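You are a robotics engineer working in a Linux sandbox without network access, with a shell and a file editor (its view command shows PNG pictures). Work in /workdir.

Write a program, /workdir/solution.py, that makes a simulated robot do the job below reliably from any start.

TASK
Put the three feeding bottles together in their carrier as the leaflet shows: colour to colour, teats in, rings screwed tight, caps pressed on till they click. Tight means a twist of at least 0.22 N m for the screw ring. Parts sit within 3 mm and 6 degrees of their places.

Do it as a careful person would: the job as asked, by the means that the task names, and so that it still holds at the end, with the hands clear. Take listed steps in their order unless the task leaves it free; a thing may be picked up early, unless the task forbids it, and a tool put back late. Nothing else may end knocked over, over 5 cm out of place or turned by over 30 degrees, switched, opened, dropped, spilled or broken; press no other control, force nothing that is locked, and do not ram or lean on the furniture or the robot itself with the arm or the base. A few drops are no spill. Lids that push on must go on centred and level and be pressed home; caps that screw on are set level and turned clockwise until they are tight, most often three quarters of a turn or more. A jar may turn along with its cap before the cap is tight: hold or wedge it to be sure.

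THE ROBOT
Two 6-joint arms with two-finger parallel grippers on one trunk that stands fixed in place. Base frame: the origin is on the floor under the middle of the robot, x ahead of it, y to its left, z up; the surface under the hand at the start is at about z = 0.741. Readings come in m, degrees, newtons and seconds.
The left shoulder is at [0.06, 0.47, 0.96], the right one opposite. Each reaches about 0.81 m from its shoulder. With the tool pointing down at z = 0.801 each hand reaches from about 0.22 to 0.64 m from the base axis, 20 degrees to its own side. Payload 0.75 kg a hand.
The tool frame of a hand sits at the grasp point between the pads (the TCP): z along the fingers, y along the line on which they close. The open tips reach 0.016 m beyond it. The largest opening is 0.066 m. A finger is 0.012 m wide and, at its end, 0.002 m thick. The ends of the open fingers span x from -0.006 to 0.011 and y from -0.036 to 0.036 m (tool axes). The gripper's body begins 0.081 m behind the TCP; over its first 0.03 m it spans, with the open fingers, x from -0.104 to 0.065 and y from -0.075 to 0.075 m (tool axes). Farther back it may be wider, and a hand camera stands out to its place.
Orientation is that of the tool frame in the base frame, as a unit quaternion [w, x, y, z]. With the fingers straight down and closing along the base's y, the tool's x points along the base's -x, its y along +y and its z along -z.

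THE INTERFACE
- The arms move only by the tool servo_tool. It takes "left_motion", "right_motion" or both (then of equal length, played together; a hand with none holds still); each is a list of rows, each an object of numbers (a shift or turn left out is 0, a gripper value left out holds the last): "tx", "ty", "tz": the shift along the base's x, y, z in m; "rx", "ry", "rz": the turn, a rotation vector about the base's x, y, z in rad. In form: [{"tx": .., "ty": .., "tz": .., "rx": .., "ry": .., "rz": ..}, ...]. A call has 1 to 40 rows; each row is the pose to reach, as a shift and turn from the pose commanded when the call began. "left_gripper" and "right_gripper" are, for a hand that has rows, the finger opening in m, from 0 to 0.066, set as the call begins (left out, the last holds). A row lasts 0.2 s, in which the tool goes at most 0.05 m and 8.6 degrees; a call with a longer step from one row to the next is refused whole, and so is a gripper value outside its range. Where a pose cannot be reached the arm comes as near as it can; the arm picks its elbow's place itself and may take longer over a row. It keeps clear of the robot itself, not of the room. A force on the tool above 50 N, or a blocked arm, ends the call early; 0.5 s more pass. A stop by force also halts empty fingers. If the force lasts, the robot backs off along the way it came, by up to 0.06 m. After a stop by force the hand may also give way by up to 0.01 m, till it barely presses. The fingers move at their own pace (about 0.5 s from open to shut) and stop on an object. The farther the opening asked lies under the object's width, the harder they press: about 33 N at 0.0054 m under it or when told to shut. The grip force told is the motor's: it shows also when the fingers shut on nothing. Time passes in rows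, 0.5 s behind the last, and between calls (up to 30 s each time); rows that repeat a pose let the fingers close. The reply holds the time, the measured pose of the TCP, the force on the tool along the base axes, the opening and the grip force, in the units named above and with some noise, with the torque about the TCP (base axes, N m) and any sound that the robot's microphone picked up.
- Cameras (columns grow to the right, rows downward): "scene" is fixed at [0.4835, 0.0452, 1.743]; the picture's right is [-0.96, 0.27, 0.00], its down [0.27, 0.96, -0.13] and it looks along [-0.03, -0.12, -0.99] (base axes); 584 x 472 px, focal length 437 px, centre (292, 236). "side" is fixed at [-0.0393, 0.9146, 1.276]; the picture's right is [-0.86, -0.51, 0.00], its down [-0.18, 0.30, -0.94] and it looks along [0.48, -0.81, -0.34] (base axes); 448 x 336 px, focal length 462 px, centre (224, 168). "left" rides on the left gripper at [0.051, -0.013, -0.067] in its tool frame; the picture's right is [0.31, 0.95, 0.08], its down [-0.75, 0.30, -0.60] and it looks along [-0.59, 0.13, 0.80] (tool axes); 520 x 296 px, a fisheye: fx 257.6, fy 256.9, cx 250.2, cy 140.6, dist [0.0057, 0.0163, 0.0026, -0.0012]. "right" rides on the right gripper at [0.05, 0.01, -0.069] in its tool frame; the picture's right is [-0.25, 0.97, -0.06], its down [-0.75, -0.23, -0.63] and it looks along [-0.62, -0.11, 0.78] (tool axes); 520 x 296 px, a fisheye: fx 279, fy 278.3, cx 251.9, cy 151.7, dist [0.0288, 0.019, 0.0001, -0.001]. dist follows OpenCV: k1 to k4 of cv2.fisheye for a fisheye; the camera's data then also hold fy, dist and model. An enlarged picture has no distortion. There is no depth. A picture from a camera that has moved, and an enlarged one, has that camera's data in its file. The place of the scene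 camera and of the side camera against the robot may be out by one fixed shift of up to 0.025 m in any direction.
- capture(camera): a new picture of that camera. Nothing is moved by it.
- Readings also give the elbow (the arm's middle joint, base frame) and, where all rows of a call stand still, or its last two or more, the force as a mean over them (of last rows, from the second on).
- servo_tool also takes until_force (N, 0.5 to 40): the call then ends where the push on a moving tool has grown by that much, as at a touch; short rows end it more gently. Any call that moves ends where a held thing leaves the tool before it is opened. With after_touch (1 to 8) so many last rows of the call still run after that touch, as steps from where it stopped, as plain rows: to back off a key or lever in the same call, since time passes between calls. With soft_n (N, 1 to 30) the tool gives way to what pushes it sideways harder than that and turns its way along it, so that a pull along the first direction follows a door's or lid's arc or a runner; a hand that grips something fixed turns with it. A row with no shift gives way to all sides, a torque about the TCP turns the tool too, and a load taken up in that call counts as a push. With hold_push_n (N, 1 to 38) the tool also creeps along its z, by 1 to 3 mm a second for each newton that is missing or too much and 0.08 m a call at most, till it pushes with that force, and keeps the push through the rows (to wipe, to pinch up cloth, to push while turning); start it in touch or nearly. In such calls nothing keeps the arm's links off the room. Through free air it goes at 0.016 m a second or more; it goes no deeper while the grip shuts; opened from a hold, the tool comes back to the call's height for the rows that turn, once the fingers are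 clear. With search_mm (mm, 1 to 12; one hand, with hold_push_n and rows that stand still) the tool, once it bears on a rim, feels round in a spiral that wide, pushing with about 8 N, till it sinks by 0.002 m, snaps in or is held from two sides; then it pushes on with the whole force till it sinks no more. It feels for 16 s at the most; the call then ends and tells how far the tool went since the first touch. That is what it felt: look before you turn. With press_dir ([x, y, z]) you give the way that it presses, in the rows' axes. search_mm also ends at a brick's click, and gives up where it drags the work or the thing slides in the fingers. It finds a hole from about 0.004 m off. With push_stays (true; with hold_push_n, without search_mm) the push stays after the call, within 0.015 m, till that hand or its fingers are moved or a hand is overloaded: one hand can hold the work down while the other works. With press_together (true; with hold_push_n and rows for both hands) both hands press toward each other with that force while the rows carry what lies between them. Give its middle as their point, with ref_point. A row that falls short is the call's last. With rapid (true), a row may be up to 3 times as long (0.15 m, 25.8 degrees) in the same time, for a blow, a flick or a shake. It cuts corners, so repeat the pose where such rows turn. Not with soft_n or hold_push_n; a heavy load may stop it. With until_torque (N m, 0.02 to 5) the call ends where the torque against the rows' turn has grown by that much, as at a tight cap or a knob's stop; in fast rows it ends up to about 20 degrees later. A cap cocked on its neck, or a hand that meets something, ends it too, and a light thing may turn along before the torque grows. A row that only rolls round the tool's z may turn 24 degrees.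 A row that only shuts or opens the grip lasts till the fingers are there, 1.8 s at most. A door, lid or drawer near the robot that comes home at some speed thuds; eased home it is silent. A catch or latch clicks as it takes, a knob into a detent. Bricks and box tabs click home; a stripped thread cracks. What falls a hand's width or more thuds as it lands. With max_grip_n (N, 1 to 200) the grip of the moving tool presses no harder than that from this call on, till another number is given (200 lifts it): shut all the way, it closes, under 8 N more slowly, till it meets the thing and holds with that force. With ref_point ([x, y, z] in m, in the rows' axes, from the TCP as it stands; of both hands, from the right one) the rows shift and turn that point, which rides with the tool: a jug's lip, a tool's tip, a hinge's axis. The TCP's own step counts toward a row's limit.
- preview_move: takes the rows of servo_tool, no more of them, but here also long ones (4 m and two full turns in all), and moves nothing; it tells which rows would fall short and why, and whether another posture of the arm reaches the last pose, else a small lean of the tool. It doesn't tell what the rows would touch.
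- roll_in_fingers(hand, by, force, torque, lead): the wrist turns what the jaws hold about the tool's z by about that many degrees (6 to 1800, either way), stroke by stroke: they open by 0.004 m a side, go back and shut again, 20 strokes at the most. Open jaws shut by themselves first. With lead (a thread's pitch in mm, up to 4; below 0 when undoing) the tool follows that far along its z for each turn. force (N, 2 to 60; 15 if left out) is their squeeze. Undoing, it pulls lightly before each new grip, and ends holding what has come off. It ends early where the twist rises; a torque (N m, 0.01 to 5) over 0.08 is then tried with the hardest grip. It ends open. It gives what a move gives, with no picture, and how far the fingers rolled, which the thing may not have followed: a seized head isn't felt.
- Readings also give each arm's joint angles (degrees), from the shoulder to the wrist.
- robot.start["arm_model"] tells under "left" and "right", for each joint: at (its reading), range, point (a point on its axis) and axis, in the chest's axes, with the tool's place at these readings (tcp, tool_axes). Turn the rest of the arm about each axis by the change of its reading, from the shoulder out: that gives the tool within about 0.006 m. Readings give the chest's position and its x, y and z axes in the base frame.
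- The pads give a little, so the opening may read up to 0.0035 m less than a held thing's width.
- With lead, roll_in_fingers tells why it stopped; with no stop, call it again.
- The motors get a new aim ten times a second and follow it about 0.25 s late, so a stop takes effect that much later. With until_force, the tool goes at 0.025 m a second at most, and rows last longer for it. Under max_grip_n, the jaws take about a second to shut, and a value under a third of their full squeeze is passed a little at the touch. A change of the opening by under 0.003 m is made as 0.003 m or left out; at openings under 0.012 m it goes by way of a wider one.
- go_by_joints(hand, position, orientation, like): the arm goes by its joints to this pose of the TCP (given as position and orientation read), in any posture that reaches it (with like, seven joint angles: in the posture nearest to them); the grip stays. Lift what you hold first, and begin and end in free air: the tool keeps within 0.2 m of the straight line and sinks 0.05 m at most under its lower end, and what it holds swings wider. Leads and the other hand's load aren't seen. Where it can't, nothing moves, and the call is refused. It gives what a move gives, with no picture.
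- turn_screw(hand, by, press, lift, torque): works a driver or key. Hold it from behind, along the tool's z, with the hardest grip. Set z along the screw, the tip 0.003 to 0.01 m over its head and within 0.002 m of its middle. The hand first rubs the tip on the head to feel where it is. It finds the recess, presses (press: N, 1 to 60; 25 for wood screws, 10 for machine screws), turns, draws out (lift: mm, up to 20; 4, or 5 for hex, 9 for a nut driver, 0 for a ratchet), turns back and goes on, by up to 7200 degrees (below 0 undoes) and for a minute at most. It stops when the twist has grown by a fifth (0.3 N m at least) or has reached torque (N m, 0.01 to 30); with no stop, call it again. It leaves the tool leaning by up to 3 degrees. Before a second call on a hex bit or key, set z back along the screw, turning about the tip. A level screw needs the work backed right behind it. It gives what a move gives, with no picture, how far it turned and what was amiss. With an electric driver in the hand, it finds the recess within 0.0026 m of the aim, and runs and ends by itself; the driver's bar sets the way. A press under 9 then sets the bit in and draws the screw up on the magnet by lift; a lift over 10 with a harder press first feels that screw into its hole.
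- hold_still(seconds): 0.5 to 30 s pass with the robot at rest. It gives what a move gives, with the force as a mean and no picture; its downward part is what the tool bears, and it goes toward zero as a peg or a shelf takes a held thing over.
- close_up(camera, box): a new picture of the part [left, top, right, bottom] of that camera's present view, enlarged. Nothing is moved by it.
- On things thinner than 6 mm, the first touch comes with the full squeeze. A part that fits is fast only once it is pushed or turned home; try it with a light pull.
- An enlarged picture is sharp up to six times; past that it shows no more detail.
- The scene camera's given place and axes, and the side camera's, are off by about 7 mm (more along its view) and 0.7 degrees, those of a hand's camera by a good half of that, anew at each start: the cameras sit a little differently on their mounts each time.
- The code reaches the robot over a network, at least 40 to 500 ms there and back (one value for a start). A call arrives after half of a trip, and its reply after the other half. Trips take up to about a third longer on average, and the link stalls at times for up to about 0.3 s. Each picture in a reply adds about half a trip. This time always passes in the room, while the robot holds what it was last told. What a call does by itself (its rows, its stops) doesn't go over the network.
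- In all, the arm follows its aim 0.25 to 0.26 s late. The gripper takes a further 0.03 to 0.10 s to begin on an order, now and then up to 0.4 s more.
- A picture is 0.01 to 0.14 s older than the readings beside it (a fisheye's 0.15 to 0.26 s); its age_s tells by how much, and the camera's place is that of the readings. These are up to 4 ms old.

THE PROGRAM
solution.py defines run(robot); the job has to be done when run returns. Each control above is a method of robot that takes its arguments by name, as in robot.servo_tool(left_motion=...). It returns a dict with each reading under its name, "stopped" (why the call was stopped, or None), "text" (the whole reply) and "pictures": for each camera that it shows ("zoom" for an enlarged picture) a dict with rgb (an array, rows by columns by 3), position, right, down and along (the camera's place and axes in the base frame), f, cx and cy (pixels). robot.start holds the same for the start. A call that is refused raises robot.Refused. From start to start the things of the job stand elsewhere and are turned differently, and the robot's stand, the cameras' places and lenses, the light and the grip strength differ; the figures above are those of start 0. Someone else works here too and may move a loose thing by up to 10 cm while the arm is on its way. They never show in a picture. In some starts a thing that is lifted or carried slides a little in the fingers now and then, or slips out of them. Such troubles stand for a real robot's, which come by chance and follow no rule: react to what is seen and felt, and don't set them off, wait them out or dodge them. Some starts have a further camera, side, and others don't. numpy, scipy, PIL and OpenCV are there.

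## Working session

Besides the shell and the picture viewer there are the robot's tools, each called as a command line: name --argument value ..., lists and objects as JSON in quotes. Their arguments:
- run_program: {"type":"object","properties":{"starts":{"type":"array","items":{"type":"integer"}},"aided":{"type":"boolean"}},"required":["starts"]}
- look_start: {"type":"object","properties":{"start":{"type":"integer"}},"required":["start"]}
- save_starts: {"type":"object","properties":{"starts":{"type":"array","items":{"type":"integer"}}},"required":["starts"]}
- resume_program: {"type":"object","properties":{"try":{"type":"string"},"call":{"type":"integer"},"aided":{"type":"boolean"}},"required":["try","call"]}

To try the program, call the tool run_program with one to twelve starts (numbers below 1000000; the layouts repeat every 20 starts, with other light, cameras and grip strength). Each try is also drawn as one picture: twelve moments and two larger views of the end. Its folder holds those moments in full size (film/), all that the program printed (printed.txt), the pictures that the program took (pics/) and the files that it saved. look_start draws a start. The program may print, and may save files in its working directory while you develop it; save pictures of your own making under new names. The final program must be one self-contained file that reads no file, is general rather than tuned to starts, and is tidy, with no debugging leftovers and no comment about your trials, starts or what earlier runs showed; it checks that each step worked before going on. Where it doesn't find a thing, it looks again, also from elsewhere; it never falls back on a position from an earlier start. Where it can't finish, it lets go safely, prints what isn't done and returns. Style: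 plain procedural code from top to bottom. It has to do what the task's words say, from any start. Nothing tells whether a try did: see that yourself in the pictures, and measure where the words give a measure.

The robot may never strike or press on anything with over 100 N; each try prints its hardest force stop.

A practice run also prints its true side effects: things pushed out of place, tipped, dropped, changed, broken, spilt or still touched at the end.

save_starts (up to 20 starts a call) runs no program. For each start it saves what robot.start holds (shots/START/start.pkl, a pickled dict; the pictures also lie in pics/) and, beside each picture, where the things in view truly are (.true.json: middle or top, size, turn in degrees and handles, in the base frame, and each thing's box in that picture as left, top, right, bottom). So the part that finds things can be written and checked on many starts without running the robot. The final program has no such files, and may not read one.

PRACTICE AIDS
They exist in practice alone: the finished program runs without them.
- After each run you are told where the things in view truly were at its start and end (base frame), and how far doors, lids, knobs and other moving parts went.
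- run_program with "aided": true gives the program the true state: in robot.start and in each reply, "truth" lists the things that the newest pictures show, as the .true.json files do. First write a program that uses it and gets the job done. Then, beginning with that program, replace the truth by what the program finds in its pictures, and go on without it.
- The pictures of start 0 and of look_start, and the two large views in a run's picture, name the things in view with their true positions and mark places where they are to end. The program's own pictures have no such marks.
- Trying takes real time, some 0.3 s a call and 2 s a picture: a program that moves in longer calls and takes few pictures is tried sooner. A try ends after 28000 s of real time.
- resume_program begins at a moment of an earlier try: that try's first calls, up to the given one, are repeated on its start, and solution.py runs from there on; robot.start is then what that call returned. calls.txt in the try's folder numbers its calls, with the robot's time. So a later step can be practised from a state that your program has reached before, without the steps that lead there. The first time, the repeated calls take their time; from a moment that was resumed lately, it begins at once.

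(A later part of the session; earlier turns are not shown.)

View /workdir/v/a.png

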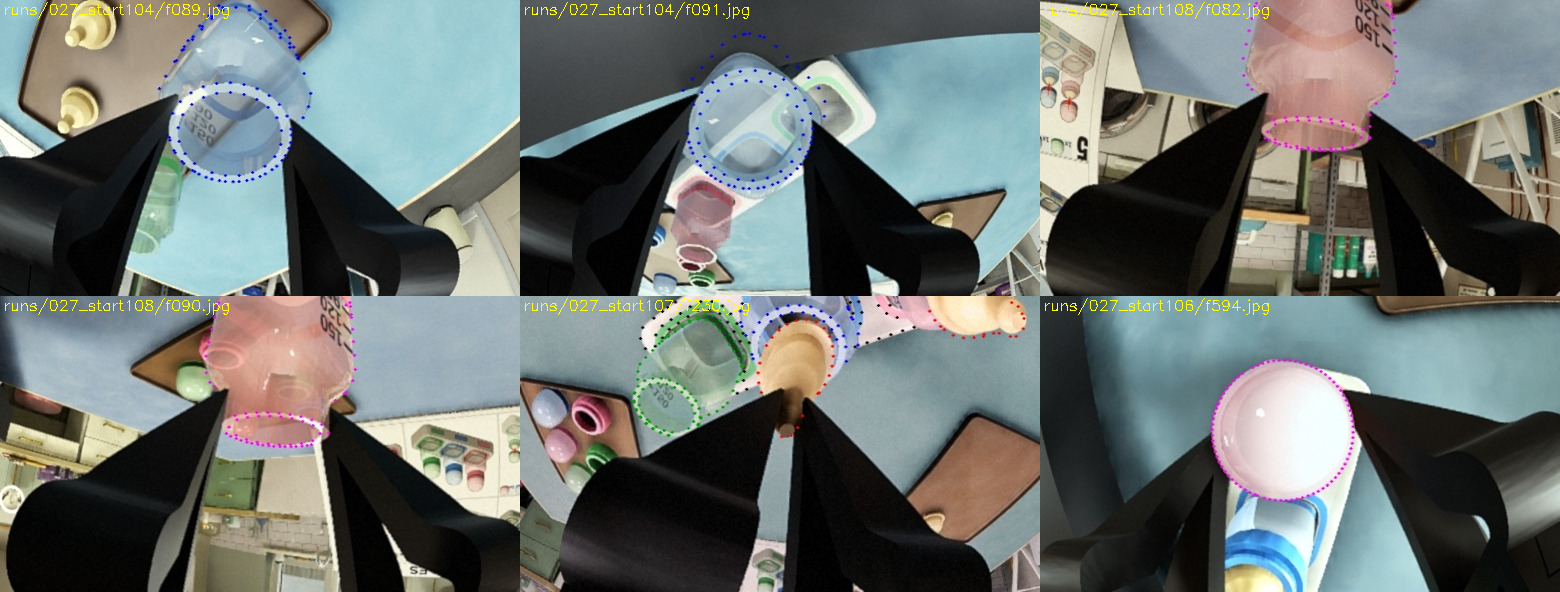

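```bash
cd /workdir && ls && wc -l src/*.py && cat mk.sh && cat src/p1_base.py
```

```text
__pycache__
dev
mk.sh
pics
runs
sb.sh
shots
solution.py
src
src_bak1
start0
v
  263 src/p1_base.py
  183 src/p2_shapes.py
  134 src/p3_fit.py
  156 src/p4_survey.py
   88 src/p5_calib.py
  227 src/p6_plan.py
  133 src/p7_find.py
  312 src/p8_hands.py
   88 src/p9_job.py
 1584 total
#!/bin/bash
# usage: mk.sh "dict(...)"  -> debug build ; mk.sh final
cd /workdir
if [ "$1" = final ]; then cat src/p*.py | grep -v '#D$' > solution.py
else (cat src/p*.py; echo; echo "OPT=dict($1)"; cat dev/log.py) > solution.py; fi
python3 -m py_compile solution.py && (python3 -m pyflakes solution.py 2>/dev/null | head); wc -l solution.py
"""Puts three feeding bottles together in their carrier: bottles, teats, screw rings, caps.

Poses are 4 x 4 matrices in the table's frame: the base's axes, with heights counted from the table top.
Where the arms and cameras truly stand in that frame is measured from the pictures.
"""

from itertools import permutations, product
from types import SimpleNamespace as Record

import cv2
import numpy as np
from numpy.linalg import inv, norm
from scipy.spatial.transform import Rotation

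X, Y, Z = np.eye(3)
MM = 0.001
DEG = np.pi / 180
ROUGH_BASE = -0.741 * Z

# The joints: how far each trails its command, how well the force reading tells that, and its sag per m of reach.
JOINTS = [0, 1, 3, 4, 5, 6]
JOINT_LAG = np.array([0.14, 0.78, 0.38, 0.13, 0.18, 0.19]) * DEG
JOINT_LAG_DOUBT = np.array([0.4, 0.35, 0.25, 0.2, 0.2, 0.5]) * DEG
JOINT_REVERSAL = np.array([0.04, 0.12, 0.1, 0.1, 0.1, 0.1]) * DEG
JOINT_SAG = np.array([0.0, -2.4, -0.7, 0.0, 0.0, 0.0]) * DEG
FREE_STIFFNESS = np.array([80.0, 90.0, 90.0, 40.0, 40.0, 15.0])
LOADED_STIFFNESS = np.array([300.0, 330.0, 550.0, 100.0, 100.0, 15.0])

# Where the fingertips bear on a thing, in the tool's frame.
PAD = np.array([3, 0, 13]) * MM


class Setback(Exception):
    """A step didn't work; its text tells what was seen or felt."""


# ---------------------------------------------------------------- poses

def shift(offset):
    """The pose (or poses) that shifts by the offset."""
    offset = np.asarray(offset, float)
    pose = np.tile(np.eye(4), offset.shape[:-1] + (1, 1))
    pose[..., :3, 3] = offset
    return pose


def turn(axis, angle=1.0):
    """The pose (or poses) that turns by the rotation vector axis * angle."""
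    vector = np.asarray(angle, float)[..., None] * axis
    pose = shift(np.zeros(vector.shape))
    pose[..., :3, :3] = Rotation.from_rotvec(vector.reshape(-1, 3)).as_matrix().reshape(vector.shape + (3,))
    return pose


def twist(six):
    return shift(six[..., :3]) @ turn(six[..., 3:])


def untwist(pose):
    return np.concatenate([pose[..., :3, 3], Rotation.from_matrix(pose[..., :3, :3]).as_rotvec()], -1)


def apply(pose, points):
    """Points (n x 3) as moved by a pose, or by each of several poses."""
    return points @ np.swapaxes(pose[..., :3, :3], -1, -2) + pose[..., None, :3, 3]


def raised(pose, height):
    return shift(height * Z) @ pose


def lean(pose):
    """The angle between a pose's z axis and the vertical."""
    return np.arccos(np.clip(pose[..., 2, 2], -1, 1))


def bearing(vector):
    return np.arctan2(vector[..., 1], vector[..., 0])


def dot(first, second):
    return np.einsum("...i,...i", first, second)


def unit(vectors):
    return vectors / norm(vectors, axis=-1, keepdims=True)


def grid(*values):
    """Every combination of the values, as one flat array for each argument."""
    return [axis.ravel() for axis in np.meshgrid(*values, indexing="ij")]


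# ---------------------------------------------------------------- arms

def read_pose(reading, side):
    pose = shift(reading[side + "_position"])
    pose[:3, :3] = Rotation.from_quat(np.roll(reading[side + "_orientation"], -1)).as_matrix()
    return pose


def told_camera_pose(picture):
    pose = shift(picture["position"])
    axes = np.column_stack([picture["right"], picture["down"], picture["along"]])
    pose[:3, :3] = Rotation.from_matrix(axes).as_matrix()
    return pose


def make_arm(start, side):
    """An arm's measures. Its errors are: six joint offsets, the base's shift, the camera's shift and turn."""
    model = start["arm_model"][side]
    _, shoulder, elbow, _, wrist, _ = np.array(model["point"])[JOINTS]
    upper = elbow - shoulder
    outward = turn(Z, bearing(wrist - shoulder))[:3, 0]
    return Record(
        side=side, shoulder=shoulder + start["chest position"],
        upper=norm(upper), fore=norm(wrist - elbow), hand=norm(model["tcp"] - wrist),
        crook=np.arctan2(upper @ outward, upper[2]) - model["at"][1] * DEG,
        limits=np.array(model["range"])[JOINTS] * DEG,
        mount=inv(read_pose(start, side)) @ told_camera_pose(start["pictures"][side]),
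        errors=None, mounted=False, lagging=np.zeros(6), lead=np.zeros(6), held=None, hold=None)


def forward(arm, joints):
    q = np.moveaxis(joints, -1, 0)
    return (shift(arm.shoulder) @ turn(Z, q[0]) @ turn(Y, q[1] + arm.crook) @ shift(arm.upper * Z)
            @ turn(Y, q[2] - arm.crook) @ shift(arm.fore * Z)
            @ turn(Z, q[3]) @ turn(Y, q[4]) @ turn(Z, q[5]) @ shift(arm.hand * Z))


def backward(arm, pose):
    wrist = pose[..., :3, 3] - arm.hand * pose[..., :3, 2] - arm.shoulder
    cosine = ((wrist ** 2).sum(-1) - arm.upper ** 2 - arm.fore ** 2) / (2 * arm.upper * arm.fore)
    bend = np.arccos(np.clip(cosine, -1, np.cos(6 * DEG)))
    pitch = (np.arctan2(norm(wrist[..., :2], axis=-1), wrist[..., 2])
             - np.arctan2(arm.fore * np.sin(bend), arm.upper + arm.fore * np.cos(bend)))
    rest = inv(turn(Z, bearing(wrist)) @ turn(Y, pitch + bend)) @ pose
    return np.stack([bearing(wrist), pitch - arm.crook, bend + arm.crook, bearing(rest[..., :3, 2]),
                     lean(rest), np.arctan2(rest[..., 2, 1], -rest[..., 2, 0])], -1)


def true_pose(arm, joints):
    """Where the tool truly is at these joint readings."""
    return shift(ROUGH_BASE + arm.errors[6:9]) @ forward(arm, joints + arm.errors[:6])


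def joints_for(arm, pose):
    """The joint readings at which the tool truly has this pose."""
    return backward(arm, shift(-ROUGH_BASE - arm.errors[6:9]) @ pose) - arm.errors[:6]


def joints_now(job, arm):
    return backward(arm, read_pose(job.reading, arm.side))


def tool_now(job, arm):
    return true_pose(arm, joints_now(job, arm))


def gap_now(job, arm):
    return job.reading[arm.side + "_finger_gap"]


def strain(arm, pose):
    """How awkward a tool pose is: 0 when easy, 1 with the arm nearly straight, infinite out of reach."""
    joints = joints_for(arm, pose)
    bend = joints[..., 2] - arm.crook
    within = ((joints > arm.limits[:, 0] + 3 * DEG) & (joints < arm.limits[:, 1] - 3 * DEG)).all(-1)
    usable = within & (bend > 22 * DEG) & (bend < 152 * DEG) & (joints[..., 4] > 15 * DEG)
    return np.where(usable, np.clip((62 * DEG - bend) / (40 * DEG), 0, 1) ** 2, np.inf)


# ---------------------------------------------------------------- moving

def servo(job, arm, steps, gap=None, **options):
    """One servo_tool call; each step is a shift and a rotation vector from the commanded pose."""
    names = ("tx", "ty", "tz", "rx", "ry", "rz")
    options[arm.side + "_motion"] = [dict(zip(names, map(float, step))) for step in steps]
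    if gap is not None:
        options[arm.side + "_gripper"] = float(gap)
    job.reading = job.robot.servo_tool(**options)
    job.sounds += job.reading.get("heard") or ""
    if arm.held:
        arm.held.pose = tool_now(job, arm) @ arm.hold
    return job.reading


def lead_under(arm, joints, point, wrench):
    """How far the joints' command is ahead of them when they bear a force and torque at a point of the tool."""
    poses = forward(arm, joints + 1e-5 * np.eye(7, 6)) @ shift(point)
    lead = -(steps_from(poses[6], poses[:6]) / 1e-5) @ wrench / FREE_STIFFNESS
    free = np.clip(lead, -1.5 * JOINT_LAG, 1.5 * JOINT_LAG)
    return free + (lead - free) * FREE_STIFFNESS / LOADED_STIFFNESS


def command_lead(job, arm, joints):
    """How far the joints' command is ahead of them now, from their last movement and the motors' torque."""
    force = job.reading.get(arm.side + "_mean force", job.reading[arm.side + "_wrist_force"])
    felt = lead_under(arm, joints, -arm.hand * Z, np.concatenate([force, job.reading[arm.side + "_torque"]]))
    return np.clip(arm.lead, felt - JOINT_LAG_DOUBT, felt + JOINT_LAG_DOUBT)


def steps_from(origin, poses):
    """Shifts and rotation vectors, in base axes, that lead from one pose to others."""
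    steps = untwist(poses @ inv(origin))
    steps[..., :3] = poses[..., :3, 3] - origin[..., :3, 3]
    return steps


def path_through(arm, corners, pace):
    """Tool poses along straight lines through the corners, one a row, easing in and out."""
    corners = np.array(corners)
    joints = joints_for(arm, corners)
    legs = steps_from(corners[:-1], corners[1:])
    swing = np.maximum(norm(legs[:, 3:], axis=1), abs(np.diff(joints[:, 5])))
    marks = np.cumsum(np.r_[0, np.maximum(norm(legs[:, :3], axis=1), 0.28 * swing) + 1e-6])
    way = [marks[-1]]
    while way[0] > 0:
        way.insert(0, way[0] - min(pace, 1 * MM + 1.2 * (marks[-1] - way[0]), 8 * MM + 0.5 * way[0]))
    between = np.column_stack([np.interp(way[1:], marks, column) for column in np.c_[joints, corners[:, :3, 3]].T])
    path = true_pose(arm, between[:, :6])
    path[:, :3, 3] = between[:, 6:]
    return path


def move(job, arm, goals, pace=0.04, push=0.0, **options):
    """Takes the tool through the goals, leading each joint by its lag. False if the move was stopped."""
    joints = joints_now(job, arm)
    commands = [joints + command_lead(job, arm, joints)]
    pushing = lead_under(arm, joints, PAD, np.r_[push * Z, 0, 0, 0])
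    for target in joints_for(arm, path_through(arm, [true_pose(arm, joints), *goals], pace)):
        arm.lagging = np.clip(arm.lagging + (target - joints) / JOINT_REVERSAL, -1, 1)
        joints = target
        arm.lead = np.where(abs(pushing) > JOINT_LAG, pushing, arm.lagging * JOINT_LAG)
        command = target + arm.lead
        step = steps_from(forward(arm, commands[-1]), forward(arm, command))
        rows = int(max(norm(step[:3]) / 0.047, norm(step[3:]) / (8.3 * DEG))) + 1
        commands.extend(np.linspace(commands[-1], command, rows + 1)[1:])
    commands = np.array(commands + commands[-1:])
    wrists = (forward(arm, commands) @ shift(-arm.hand * Z))[:, :2, 3] - arm.shoulder[:2]
    poses = forward(arm, commands + np.outer(norm(wrists, axis=1), JOINT_SAG))
    for first in range(0, len(poses) - 1, 40):
        if servo(job, arm, steps_from(poses[first], poses[first + 1:first + 41]), **options)["stopped"]:
            arm.lagging = arm.lead = np.zeros(6)
            return False
    return True


def go(job, arm, goals, pace=0.04, **options):
    """A move that has to run to its end."""
    if not move(job, arm, goals, pace, **options):
        raise Setback(f"the {arm.side} arm was stopped: {job.reading['stopped']}")


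def relax(job, arm):
    """Takes the strain out of an arm that is in touch with something, so that it won't spring when it lets go."""
    joints = joints_now(job, arm)
    servo(job, arm, [steps_from(forward(arm, joints + command_lead(job, arm, joints)), forward(arm, joints))])
    arm.lagging = arm.lead = np.zeros(6)


def set_gap(job, arm, gap, force=200):
    servo(job, arm, np.zeros((1, 6)), gap, max_grip_n=force)
```

```bash
cd /workdir && cat src/p2_shapes.py src/p3_fit.py
```

```text
# ---------------------------------------------------------------- shapes

COLOURS = ("pink", "blue", "green")
LIGHT = X
TINTS = {"pink": np.array([0, 1.0, -0.09]), "blue": np.array([0, -0.14, -0.99]),
         "green": np.array([0, -0.74, 0.67]), "yellow": np.array([0, 0.14, 0.99]), "white": np.zeros(3)}
POCKET_PITCH = 78.1


def loop(height, half, corner=None, stretch=0.0):
    """Points round a level circle, or round a square (stretched along x) with round corners; given in mm."""
    corner = half if corner is None else corner
    outward = turn(Z, np.arange(3.75, 360, 7.5) * DEG)[:, :3, 0]
    return (np.sign(outward) * [half - corner + stretch, half - corner, 0] + corner * outward + height * Z) * MM


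def make_shape(profile, contrast, marks=(), stretch=0.0, cut_off=False):
    """A body from its loops, bottom to top. A contrast tells how much lighter and how much more of its own
    colour the inside of an edge is; a mark is a further loop that shows, with its contrast and any other tint."""
    here = np.array([loop(*row, stretch=stretch) for row in profile])
    there = np.roll(here, -1, 1)
    walls = np.cross(there[1:] - here[:-1], here[1:] - there[:-1])
    lid = np.broadcast_to(Z, here[:1].shape)
    faces = np.concatenate([-lid, walls, walls[-1:] if cut_off else lid])
    starts, ends, lefts, rights = (np.concatenate(pair).reshape(-1, 3) for pair in (
        (here, here[:-1]), (there, here[1:]), (faces[1:], np.roll(walls, 1, 1)), (faces[:-1], walls)))
    heights, halves, corners = np.array([(row[0], row[1], row[-1]) for row in profile]).T * MM
    dense = np.vstack([*np.linspace(starts, ends, 30), *(mark[0] for mark in marks)])
    skin = dense[np.unique(np.round(dense / (6 * MM)), axis=0, return_index=True)[1]]
    return Record(heights=heights, halves=halves, corners=corners, stretch=stretch * MM, height=heights[-1],
                  radius=norm(starts[:, :2], axis=1).max(), angular=(corners < halves).any(),
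                  skin=skin, starts=starts, ends=ends, lefts=lefts, rights=rights, contrast=contrast, marks=marks)


SHAPES = {
    "carrier": make_shape(
        [(0, 42.3, 14.6), (34.7, 42.3, 14.6), (36, 41, 13.3)], (0.5, 0), stretch=77.4,
        marks=[(loop(36, half, 0.565 * half) + (place - 1) * POCKET_PITCH * MM * X, (0, 0), sign * TINTS[colour])
               for place, colour in enumerate(COLOURS) for half, sign in ((33.8, 1.8), (28.7, -1.8))]),
    "bottle": make_shape(
        [(0, 23.4, 12.5), (3, 26, 14), (70.6, 26, 14), (76, 24.7, 15), (81, 21.9, 19), (84, 20), (97, 20)], (0.5, 0.5),
        marks=[(loop(97, 20), (1, 0), 0), (loop(97, 16.9), (-1, 0), 0),
               (loop(30, 26, 14), (0, 1.5), 0), (loop(40, 26, 14), (0, -1.5), 0)]),
    "teat": make_shape(
        [(0, 14.2), (6.6, 15.2), (6.7, 19.9), (8.6, 19.9), (8.7, 15.9), (13, 15.9), (19, 14.3), (24, 10.6), (27, 5.7),
         (34, 5.7), (37, 6), (40.5, 4.5), (42, 2)], (0.5, 0.8)),
    "ring": make_shape(
        [(0, 25.6), (14, 25.6), (15, 24.4), (15.1, 21.8), (20, 21.8), (21, 20.5)], (0.1, 1),
        marks=[(loop(21, 16.2), (-1, 0), 0)]),
    "cap": make_shape(
        [(0, 24.7), (19, 24.4), (24, 23), (30.5, 20.4), (35, 14.1), (37.3, 7), (38, 2)], (0.5, 0.5)),
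    "finger": make_shape([(0, 1, 0.2), (97, 17.6, 0.2)], (-1, 0), stretch=2),
    "fingertip": make_shape([(0, 1, 0.05), (35, 7, 0.05)], (-1, 0), stretch=2, cut_off=True),
}


def make_thing(kind, colour, pose, pocket=None):
    """A part belongs in or over the pocket of some colour, and is aboard once it has been let go there."""
    return Record(identity=object(), kind=kind, colour=colour, shape=SHAPES[kind], pose=pose,
                  pocket=pocket, home=None, aboard=False, turned=0.0, snug=False, done=False)


def point_of(job, thing, height):
    """The point of a thing's axis at this height of its shape."""
    return thing.pose[:3, 3] + job.size * height * thing.pose[:3, 2]


def middle_of(job, thing):
    return point_of(job, thing, thing.shape.height / 2)


def distance_to_thing(job, thing, points):
    """About how far points are outside a thing; below zero inside it."""
    shape = thing.shape
    x, y, z = np.moveaxis(apply(inv(thing.pose), points), -1, 0) / job.size
    corner = np.interp(z, shape.heights, shape.corners)
    flat = np.interp(z, shape.heights, shape.halves) - corner
    sideways = np.hypot(np.maximum(abs(x) - flat - shape.stretch, 0), np.maximum(abs(y) - flat, 0)) - corner
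    return job.size * np.maximum(sideways, np.maximum(-z, z - shape.height))


def fingers(job, tool, gap, kind="finger"):
    """A hand's two fingers as things; their poses skew the shape into a finger's wedge."""
    wedges = [[[1.615, 0, -0.076, 3.4 * MM], [0, -1, 0.2685 * side, (gap / 2 + MM) * side],
               [0, 0, -1, 15.6 * MM], [0, 0, 0, 1]] for side in (1, -1)]
    return [make_thing(kind, "white", tool @ wedge / [job.size, job.size, job.size, 1]) for wedge in wedges]


# ---------------------------------------------------------------- pictures

def make_view(job, picture, arm=None):
    rgb = picture["rgb"].astype(np.float32) / 255
    view = Record(
        rgb=rgb, lab=cv2.cvtColor(rgb, cv2.COLOR_RGB2Lab), extent=np.array(rgb.shape[1::-1]),
        focus=np.array([picture["f"], picture.get("fy", picture["f"])]),
        centre=np.array([picture["cx"], picture["cy"]]) - 0.5, bend=picture.get("dist"),
        told=told_camera_pose(picture), arm=arm, slack=np.zeros(6), sightings=[])
    if arm:
        view.joints, view.gap = joints_now(job, arm), gap_now(job, arm)
    view.pose = camera_pose(job, view)
    return view


def camera_in_tool(arm):
    return twist(arm.errors[9:]) @ arm.mount


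def camera_pose(job, view):
    if view.arm:
        return true_pose(view.arm, view.joints) @ camera_in_tool(view.arm) @ twist(view.slack)
    return shift(ROUGH_BASE + job.scene_errors[:3] + view.told[:3, 3]) @ turn(job.scene_errors[3:]) \
        @ shift(-view.told[:3, 3]) @ view.told


def hand_view(job, arm):
    arm.last_view = make_view(job, job.robot.capture(camera=arm.side)["pictures"][arm.side], arm)
    return arm.last_view


def pixels(view, points, pose=np.eye(4)):
    """Where points, moved by the pose or by each of several poses, lie in the picture."""
    local = apply(inv(view.pose) @ pose, points)
    if view.bend is None:
        gain = 1 / local[..., 2]
    else:
        aside = np.hypot(local[..., 0], local[..., 1]) + 1e-12
        angle = np.arctan2(aside, local[..., 2])
        gain = angle * np.polyval([*view.bend[::-1], 1], np.minimum(angle ** 2, 2.5)) / aside
    return view.centre + view.focus * gain[..., None] * local[..., :2]


def in_picture(view, spots):
    return ((spots > 3) & (spots < view.extent - 4)).all(-1)


def sample(image, spots):
    """An image's values at rows of pixel positions."""
    return cv2.remap(image, spots.astype(np.float32), None, cv2.INTER_LINEAR, borderMode=cv2.BORDER_REPLICATE)


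def unblocked(job, points, rays, things):
    """Which of the rays from the points pass all the things."""
    free = np.ones(len(points), bool)
    for thing in things:
        reach = job.size * np.hypot(thing.shape.radius, thing.shape.height / 2) + 2 * MM
        towards = middle_of(job, thing) - points
        along = dot(towards, rays)
        near = free & (along + reach > 2 * MM) & (dot(towards, towards) - along ** 2 < reach ** 2)
        if near.any():
            way = np.geomspace(np.maximum(along[near] - reach, 1.5 * MM), along[near] + reach, 24)
            distances = distance_to_thing(job, thing, points[near] + way[..., None] * rays[near])
            free[near] = distances.min(0) > (1 * MM if thing.kind == "finger" else -0.7 * MM)
    return free


def outline(job, view, thing, things, count=100):
    """Evenly spread points of the edges that a thing shows, with the direction to their inside in the picture."""
    shape = thing.shape
    towards = (inv(thing.pose) @ view.pose)[:3, 3] / job.size - shape.starts
    left, right = (towards * shape.lefts).sum(1) > 0, (towards * shape.rights).sum(1) > 0
    pieces = [(shape.starts[left > right], shape.ends[left > right], shape.contrast, 0),
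              (shape.ends[right > left], shape.starts[right > left], shape.contrast, 0)]
    pieces += [(points, np.roll(points, -1, 0), contrast, tint) for points, contrast, tint in shape.marks]
    starts, ends, contrasts = np.concatenate([
        np.broadcast_arrays(first, second, light * LIGHT + own * TINTS[thing.colour] + tint)
        for first, second, (light, own), tint in pieces], 1)
    spans = pixels(view, job.size * ends, thing.pose) - pixels(view, job.size * starts, thing.pose)
    lengths = norm(spans, axis=1) + 1e-9
    places = np.interp((np.arange(count) + 0.5) / count, np.r_[0, np.cumsum(lengths)] / lengths.sum(),
                       np.arange(len(lengths) + 1))
    edge = places.astype(int)
    points = starts[edge] + (places - edge)[:, None] * (ends - starts)[edge]
    marked = edge >= (left != right).sum()
    placed = apply(thing.pose, job.size * points)
    rays = unit(view.pose[:3, 3] - placed)
    distinct = marked | unblocked(job, placed, -rays, [thing])
    seen = distinct & in_picture(view, pixels(view, placed))
    seen[seen] = unblocked(job, placed[seen], rays[seen], things)
    inward = spans[:, ::-1] * [1, -1] / lengths[:, None]
    return Record(thing=thing, points=points[seen], inward=inward[edge[seen]], contrasts=contrasts[edge[seen]],
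                  marked=marked[seen], share=seen.sum() / max(distinct.sum(), 1), spacing=lengths.sum() / count)


# ---------------------------------------------------------------- fitting shapes to pictures

def edge_strength(steps, contrasts):
    """How much colour steps across an edge look like the contrast expected there."""
    return np.maximum(dot(steps, contrasts.astype(np.float32)) + 0.55 * np.sqrt(dot(steps, steps)), 0)


def slopes_of(view, width):
    """The picture's colour steps to the right and downward, blurred to this width."""
    blurred = cv2.GaussianBlur(view.lab, (0, 0), width)
    return [cv2.Sobel(blurred, -1, *order, scale=0.3 * width) for order in ((1, 0), (0, 1))]


def likeness(job, view, line, poses, slopes):
    """For each pose, the sum over an outline's points of how clear an edge (0 to 1) runs along there."""
    spots = pixels(view, job.size * line.points, poses)
    rightward, downward = (sample(slope, spots) for slope in slopes)
    right, down = line.inward.T[..., None].astype(np.float32)
    across, along = rightward * right + downward * down, rightward * down - downward * right
    strength = edge_strength(across, line.contrasts)
    clarity = strength / (strength + 12) * dot(across, across) / (dot(across, across) + 4 * dot(along, along) + 1e-6)
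    return np.where(in_picture(view, spots), clarity, 0.2).sum(-1)


def find_edges(job, view, line, reach):
    """Notes the picture's edge next to each point of an outline, how clear it is, and how many points lie on one."""
    spots = pixels(view, job.size * line.points, line.thing.pose)
    offsets = np.arange(-reach - 1.5, reach + 1.6, 0.5)
    across = spots[:, None] + offsets[:, None] * line.inward[:, None]
    along = line.inward[:, None, ::-1] * [1, -1]
    colours = np.array([sample(view.lab, across + aside * along) for aside in (-1.5, 0, 1.5)])
    steps = (colours[:, :, 4:] + colours[:, :, 3:-1] - colours[:, :, 1:-3] - colours[:, :, :-4]).mean(0) / 3
    strength = edge_strength(steps, line.contrasts[:, None])
    before, here, after, offsets = strength[:, :-2], strength[:, 1:-1], strength[:, 2:], offsets[3:-3]
    askew = norm(colours[2] - colours[0], axis=-1)[:, 3:-3] / 3 / (norm(steps, axis=-1)[:, 1:-1] + 1e-6)
    peaks = np.where((here > before) & (here >= after), here, 0)
    aligned = 1 / (1 + (np.minimum(askew, 9) / 0.4) ** 4)
    exact = offsets + (peaks > 0) * (before - after) / np.minimum(before + after - 2 * here, -1e-6) / 4
    best = np.arange(len(spots)), (peaks * aligned * np.exp(-(offsets / (0.7 * reach)) ** 2)).argmax(1)
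    line.found = spots + exact[best][:, None] * line.inward
    line.clarity = aligned[best] * peaks[best] ** 2 / (peaks[best] ** 2 + 6)
    hits = line.clarity * np.exp(-(exact[best] / (2.5 * edge_doubt(view, line))) ** 2)
    line.support = np.prod([hits[part].mean() ** part.mean() for part in (line.marked, ~line.marked) if part.any()])


def edge_doubt(view, line):
    """By how many pixels a true edge may lie off the shape's outline."""
    return 0.45 + 0.25 * MM * view.focus[0] / norm(line.thing.pose[:3, 3] - view.pose[:3, 3])


def edge_flow(job, view, line, frame):
    """How far an outline's points move inward in the picture for each shift and turn of the thing in a frame."""
    nudged = frame @ twist(1e-5 * np.eye(7, 6)) @ inv(frame) @ line.thing.pose
    spots = pixels(view, job.size * line.points, nudged)
    return ((spots[:6] - spots[6]) * line.inward).sum(-1).T / 1e-5


def edge_misses(job, view, line, leeway):
    """How far inward the found edges lie from an outline, and what weight each deserves."""
    misses = ((line.found - pixels(view, job.size * line.points, line.thing.pose)) * line.inward).sum(1)
    doubt = edge_doubt(view, line)
    weights = line.clarity / (1 + (misses / (leeway * doubt)) ** 2) ** 2
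    return misses, weights * min(line.spacing, 5) / 25 / doubt ** 2


def outlines(job, view, things, count):
    hiding = things + [other for other in job.things if other not in things]
    if view.arm and things[0].kind != "fingertip":
        hiding += fingers(job, view.pose @ inv(camera_in_tool(view.arm)), view.gap)
    lines = [outline(job, view, thing, hiding, count * (1 + len(thing.shape.marks) // 3)) for thing in things]
    return [line for line in lines if line.share > 0.12]


def shows(job, view, thing):
    return any(line.share > 0.2 for line in outlines(job, view, [thing], 40))


def fit(job, view, things, frame, spread):
    """Moves the things together onto their edges in the picture and returns their outlines there.
    The spread's columns are the likely shifts and turns in the frame."""
    starts = [inv(frame) @ thing.pose for thing in things]

    def put(amount):
        for thing, start in zip(things, starts):
            thing.pose = frame @ twist(spread @ amount) @ start

    lines = outlines(job, view, things, max(16, 48 // len(things)))
    if not lines:
        return []
    flow = np.vstack([edge_flow(job, view, line, frame) for line in lines]) @ spread
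    stiffness = flow.T @ flow / len(flow)
    span, best = 1.5 * np.sqrt(np.trace(stiffness)), np.zeros((1, 6))
    while span > 2:
        scatter = np.linalg.cholesky(inv(np.eye(6) / 1.5 + stiffness / span ** 2))
        count = int(np.clip(40 * span, 200, 2000))
        tries = np.vstack([best, job.chance.choice(best, count) + job.chance.normal(size=(count, 6)) @ scatter.T])
        slopes = slopes_of(view, np.clip(span / 5, 1.2, 6))
        motions = frame @ twist(tries @ spread.T) @ inv(frame)
        scores = sum(likeness(job, view, line, motions @ line.thing.pose, slopes) for line in lines)
        best = tries[np.argsort(0.002 * (tries ** 2).sum(1) - scores / len(flow))[:8]]
        span = min(span / 2, 12)
    amount = best[0]
    put(amount)
    for reach in (5, 3):
        lines = outlines(job, view, things, 80)
        for line in lines:
            find_edges(job, view, line, reach)
            line.flow = edge_flow(job, view, line, frame @ twist(spread @ amount)) @ spread
        for leeway in (1.5 * reach, reach, 0.7 * reach):
            matrix, pull = np.eye(6), -amount
            for line in lines:
                misses, weights = edge_misses(job, view, line, leeway)
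                matrix += line.flow.T * weights @ line.flow
                pull += line.flow.T * weights @ misses
            amount = amount + np.linalg.solve(matrix, pull)
            put(amount)
    for line in lines:
        find_edges(job, view, line, 3)
    return lines


def support_of(lines):
    """The share of the outlines' points that lie on edges of the picture."""
    return sum(line.support * len(line.points) for line in lines) / max(sum(len(line.points) for line in lines), 15)


def refit(job, view, things, frame, doubts):
    """Fits things together, given the doubts of their pose (mm and degrees, in the frame); returns their support."""
    before = things[0].pose  #D
    lines = fit(job, view, things, frame, np.diag(doubts * np.repeat([MM, DEG], 3)))
    note_fit(job, view, things, lines, frame, before)  #D
    return support_of(lines)
```

```bash
cd /workdir && cat src/p4_survey.py src/p5_calib.py
```

```text
# ---------------------------------------------------------------- the table as the scene camera sees it

CELL = 5 * MM
CELLS = np.stack(np.meshgrid(np.arange(0, 1, CELL), np.arange(-1, 1, CELL), [0], indexing="ij"), -1)[:, :, 0]
TRAY_FLOOR = 4 * MM
SURE_SUPPORT = 0.5
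PLAIN = {"teat": "yellow", "carrier": "white"}
STANDING = {"carrier": turn(Z, np.arange(0, 360, 8) * DEG), "bottle": turn(Z, np.arange(0, 90, 30) * DEG),
            "teat": [np.eye(4)], "ring": [np.eye(4)], "cap": [np.eye(4)]}


def smoothed(mask, operation, diameter):
    disc = cv2.getStructuringElement(cv2.MORPH_ELLIPSE, (round(diameter / CELL) | 1,) * 2)
    return cv2.morphologyEx(mask.astype(np.uint8), operation, disc) > 0


def at_cells(layer, points):
    rows, columns, _ = np.moveaxis(np.round((points - CELLS[0, 0]) / CELL).astype(int), -1, 0)
    return layer[rows.clip(0, layer.shape[0] - 1), columns.clip(0, layer.shape[1] - 1)]


def large_patches(mask, area):
    _, labels = cv2.connectedComponents(mask.astype(np.uint8))
    return mask & (np.bincount(labels.ravel())[labels] * CELL ** 2 > area)


def map_table(view):
    """Which cells of the table's plane show bare table, a tray, the leaflet, or the edges of something (busy;
    inner where that is well away from the table's border)."""
    spots = pixels(view, CELLS)
    rgb = sample(cv2.GaussianBlur(view.rgb, (0, 0), 1), spots) * in_picture(view, spots)[..., None] + 0.02
    rgb /= np.median(rgb[rgb.min(-1) >= np.percentile(rgb.min(-1), 98)], axis=0)
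    coolness = np.log(rgb[..., 1] * rgb[..., 2] / rgb[..., 0] ** 2) * (rgb.max(-1) > 0.2)
    bare = smoothed(coolness > 0.35 * np.median(coolness[coolness > 0.2]), cv2.MORPH_OPEN, 0.01)
    bare = large_patches(bare, 0.01)
    corners = cv2.convexHull(cv2.findNonZero(large_patches(bare, 0.04).astype(np.uint8)))
    top = smoothed(cv2.fillConvexPoly(np.zeros(bare.shape, np.uint8), corners, 1), cv2.MORPH_DILATE, 0.12)
    brown = large_patches(smoothed(top & (coolness < -0.4) & (rgb.min(-1) < 0.6), cv2.MORPH_OPEN, 0.01), 0.002)
    trays = np.zeros(bare.shape, np.uint8)
    for border in cv2.findContours(smoothed(brown, cv2.MORPH_CLOSE, 0.07).astype(np.uint8),
                                   cv2.RETR_EXTERNAL, cv2.CHAIN_APPROX_SIMPLE)[0]:
        cv2.fillConvexPoly(trays, np.round(cv2.boxPoints(cv2.minAreaRect(border))).astype(np.int32), 1)
    trays = trays > 0
    beyond = smoothed(~bare & ~trays, cv2.MORPH_OPEN, 0.13)
    edges = cv2.morphologyEx(rgb, cv2.MORPH_GRADIENT, np.ones((3, 3))).max(-1) > 0.1
    busy = smoothed(smoothed(edges & top, cv2.MORPH_CLOSE, 0.04), cv2.MORPH_OPEN, 0.04)
    inner = smoothed((busy | trays) & ~smoothed(beyond, cv2.MORPH_DILATE, 0.06), cv2.MORPH_OPEN, 0.05)
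    busy = smoothed(busy, cv2.MORPH_DILATE, 0.03) & smoothed(~beyond, cv2.MORPH_DILATE, 0.12)
    return Record(bare=bare, trays=trays, busy=busy, inner=inner,
                  leaflet=large_patches(smoothed(beyond & (rgb.min(-1) > 0.55), cv2.MORPH_OPEN, 0.01), 0.01))


def floor_at(job, point):
    return TRAY_FLOOR * at_cells(job.table.trays, point)


def scene_views(job):
    """Maps the table, and gives three enlarged views that share among them its busy cells
    and the surroundings of things that have gone missing."""
    job.overview = whole = make_view(job, job.robot.capture(camera="scene")["pictures"]["scene"])
    job.table = map_table(whole)
    around = np.zeros_like(job.table.busy)
    for thing in missing(job):
        if thing.pose is not None:
            around |= (norm(CELLS - thing.pose[:3, 3] * [1, 1, 0], axis=-1) < 0.16) & ~job.table.leaflet
    inner = CELLS[job.table.inner | around]
    if len(inner) < 30:
        raise Setback("the scene camera shows nothing on the table")
    views = []
    for cells in np.array_split(inner[np.argsort(inner @ np.linalg.eigh(np.cov(inner.T))[1][:, -1])], 3):
        spots = pixels(whole, cells, shift(0.06 * np.array([X, -X, Y, -Y]))).reshape(-1, 2)
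        half = whole.extent * min((np.ptp(spots, axis=0) / whole.extent).max(), 1) / 2
        middle = np.clip((spots.min(0) + spots.max(0)) / 2, half, whole.extent - half)
        box = [int(side) for side in np.r_[middle - half, middle + half]]
        views.append(make_view(job, job.robot.close_up(camera="scene", box=box)["pictures"]["zoom"]))
    cells = CELLS[job.table.busy | around]
    margins = np.array([off_centre(view, cells) for view in views])
    for view, margin in zip(views, margins):
        view.cells = cells[margin <= np.minimum(margins.min(0), 0.5)]
    return views


def off_centre(view, points):
    return abs(pixels(view, points) / view.extent - 0.5).max(-1)


def missing(job, kind=None):
    return [thing for thing in [job.carrier, *job.parts] if thing not in job.things and kind in (None, thing.kind)]


def likely_poses(job, view, thing, attitudes):
    """Scores a thing's outline, in each attitude, over the view's cells; gives the best pose of each patch."""
    eye = view.pose[:3, 3]
    slopes = slopes_of(view, np.clip(thing.shape.radius / 15, 2 * MM, 3.5 * MM) * view.focus[0] / eye[2])
    patches = np.floor(view.cells / max(0.045, thing.shape.radius)) @ [1, 1000, 0]
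    probe = make_thing(thing.kind, PLAIN.get(thing.kind, "white"), None)
    for patch, attitude in product(np.unique(patches), attitudes):
        probe.pose = raised(attitude, -job.size * apply(attitude, thing.shape.skin)[:, 2].min())
        middle = middle_of(job, probe)
        cells = view.cells[patches == patch]
        places = cells + (eye - cells) * middle[2] / eye[2] - middle
        poses = shift(places + np.outer(floor_at(job, places + middle), Z)) @ probe.pose
        probe.pose = poses[len(poses) // 2]
        line = outline(job, view, probe, [probe], 32 + 8 * len(thing.shape.marks))
        if line.share > 0.4:
            scores = likeness(job, view, line, poses, slopes) / len(line.points)
            yield Record(score=scores.max(), pose=poses[scores.argmax()], view=view)


def overlaps(job, thing, others):
    return sum(distance_to_thing(job, other, middle_of(job, thing)[None])[0] < 8 * MM for other in others)


def colour_match(job, view, thing, colour):
    """How much of this colour a thing shows."""
    points = job.size * thing.shape.skin * [0.85, 0.85, 1]
    return np.median(sample(view.lab, pixels(view, points, thing.pose)[None])[0], axis=0) @ TINTS[colour]


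def try_guess(job, guess, probe, size_doubt):
    """Fits a guess. It may slide along the line of sight, which tells how much larger than thought the thing is."""
    eye = guess.view.pose[:3, 3]
    spread = np.diag([3 * MM, 3 * MM, 0, 0, 0, 10 * DEG])
    spread[:3, 2] = size_doubt * (eye - guess.pose[:3, 3])
    lines = fit(job, guess.view, [probe], shift(middle_of(job, probe)), spread)
    probe.view, probe.support = guess.view, sum(line.support * min(1, line.share / 0.6) for line in lines)
    probe.larger = (eye[2] - guess.pose[2, 3]) / (eye[2] - probe.pose[2, 3])
    probe.pose = shift((probe.larger - 1) * (probe.pose[:3, 3] - eye)) @ probe.pose


def search(job, views, wanted, attitudes, size_doubt=0.012):
    """Looks all over the views for things of one kind, and adds those found to the job's things."""
    kind = wanted[0].kind
    guesses = [guess for view in views for guess in likely_poses(job, view, wanted[0], attitudes)]
    tried, found = [], []
    for guess in sorted(guesses, key=lambda guess: -guess.score):
        probe = make_thing(kind, PLAIN.get(kind, "white"), guess.pose)
        certain = [other for other in tried if other.support > SURE_SUPPORT + 0.2]
        if len(certain) == len(wanted) or len(tried) == 45:
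            break
        if not overlaps(job, probe, job.things + certain) and overlaps(job, probe, tried) < 3:
            try_guess(job, guess, probe, size_doubt)
            tried.append(probe)
    for probe in sorted(tried, key=lambda probe: -probe.support):
        probe.ok = not overlaps(job, probe, found)  #D
        if len(found) < len(wanted) and probe.support > SURE_SUPPORT and not overlaps(job, probe, found):
            found.append(probe)
    print('  ', kind, ' '.join('%.2f#%d' % (p.support, tried.index(p)) for p in found), 'next %.2f' % max([p.support for p in tried if p.ok and not any(p is f for f in found)] + [0]), end='')  #D
    order = max(permutations(wanted, len(found)), key=lambda order: sum(
        colour_match(job, probe.view, probe, thing.colour) for probe, thing in zip(found, order)))
    for probe, thing in zip(found, order):
        thing.pose = probe.pose
        job.things.append(thing)
    return found


# ---------------------------------------------------------------- calibration

ARM_DOUBTS = np.r_[np.array([1, 1, 1, 2.5, 2.5, 2.5]) * DEG, np.array([6, 6, 10]) * MM,
                   np.repeat([0.3 * MM, 0.25 * DEG], 3)]
SCENE_DOUBTS = np.repeat([15 * MM, 0.6 * DEG], 3)
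SLACK_DOUBTS = np.repeat([0.4 * MM, 0.12 * DEG], 3)


def camera_flow(job, view, frame):
    """How a view's camera shifts and turns, in a frame, with each of the job's errors and with its own slack."""
    columns = []
    for errors in (job.errors, view.slack):
        for index in range(len(errors)):
            errors[index] += 1e-5
            columns.append(inv(frame) @ camera_pose(job, view) @ inv(view.pose) @ frame)
            errors[index] -= 1e-5
    return untwist(np.array(columns)).T / 1e-5


def note_sightings(job, view, reach):
    lines = outlines(job, view, job.things, 60)
    for line in lines:
        find_edges(job, view, line, reach)
    view.sightings = [line for line in lines if line.support > 0.3 and line.share > 0.25]


def adjust(job, views):
    """Least squares over all views for the errors of arms and cameras, the things' places and their size."""
    first_thing = len(job.errors) + 6 * len(views)
    doubts = np.r_[ARM_DOUBTS, ARM_DOUBTS, SCENE_DOUBTS, np.tile(SLACK_DOUBTS, len(views)),
                   np.full(3 * len(job.things) + 1, 0.1)]
    for leeway in (12, 6, 3, 2):
        values = np.concatenate([job.errors, *(view.slack for view in views), np.zeros(3 * len(job.things) + 1)])
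        matrix, pull = np.diag(doubts ** -2), -values / doubts ** 2
        for number, view in enumerate(views):
            for line in view.sightings:
                links = np.zeros((7, len(doubts)))
                links[:6, np.r_[:len(job.errors), len(job.errors) + 6 * number + np.arange(6)]] = -view.flow
                column = first_thing + 3 * job.things.index(line.thing)
                links[:2, column:column + 2] = np.eye(2)
                links[:6, column + 2] = np.r_[np.cross(line.thing.pose[:3, 3], Z), Z] * line.thing.shape.angular
                links[6, -1] = 1
                spots = pixels(view, np.multiply.outer([job.size + 1e-5, job.size], line.points), line.thing.pose)
                flow = np.c_[edge_flow(job, view, line, np.eye(4)), dot(spots[0] - spots[1], line.inward) / 1e-5]
                misses, weights = edge_misses(job, view, line, leeway)
                matrix += links.T @ (flow.T * weights @ flow) @ links
                pull += links.T @ (flow.T * weights @ misses)
        job.covariance = inv(matrix)
        change, slacks, places, (growth,) = np.split(job.covariance @ pull, [len(job.errors), first_thing, -1])
        job.errors += change
        job.size += growth
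        for view, slack in zip(views, slacks.reshape(-1, 6)):
            view.slack += slack
            view.pose = camera_pose(job, view)
        for thing, (x, y, angle) in zip(job.things, places.reshape(-1, 3)):
            thing.pose = shift([x, y, 0]) @ thing.pose @ turn(Z, angle)


def mount_camera(job, view):
    """Corrects where a hand's camera sits by where it shows the fingertips; tells whether it found them."""
    tips = fingers(job, view.pose @ inv(view.arm.mount), view.gap, "fingertip")
    expected = tips[0].pose
    lines = fit(job, view, tips, view.pose, np.diag([3 * MM, 3 * MM, 6 * MM, 0.3 * DEG, 0.3 * DEG, 0.3 * DEG]))
    print('<%.2f>' % min(line.support for line in lines), end='')  #D
    found = sum(line.support > 0.75 for line in lines) == 2
    if found:
        view.arm.mount = view.arm.mount @ inv(view.pose) @ expected @ inv(tips[0].pose) @ view.pose
    return found


def register(job, view):
    """Lines a hand's view up with all the things, within what is still in doubt; tells whether that worked."""
    frame = view.pose = camera_pose(job, view)
    count = len(job.errors)
    flow = (camera_flow(job, view, frame) - camera_flow(job, job.views[0], frame))[:, :count]
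    spread = np.linalg.cholesky(flow @ job.covariance[:count, :count] @ flow.T + np.diag(3 * SLACK_DOUBTS) ** 2)
    places = [thing.pose for thing in job.things]
    lines = fit(job, view, job.things, frame, spread)
    view.slack = untwist(inv(frame) @ places[0] @ inv(job.things[0].pose) @ frame)
    for thing, pose in zip(job.things, places):
        thing.pose = pose
    view.pose = camera_pose(job, view)
    view.flow = camera_flow(job, view, np.eye(4))
    note_sightings(job, view, 4)
    print('[%d/%d %.0f]' % (len(view.sightings), sum(line.share > 0.25 for line in lines), norm(view.slack[:3] + np.cross(view.slack[3:], .2 * Z)) * 1000), end='')  #D
    return len(view.sightings) >= max(3, 0.6 * sum(line.share > 0.25 for line in lines))
```

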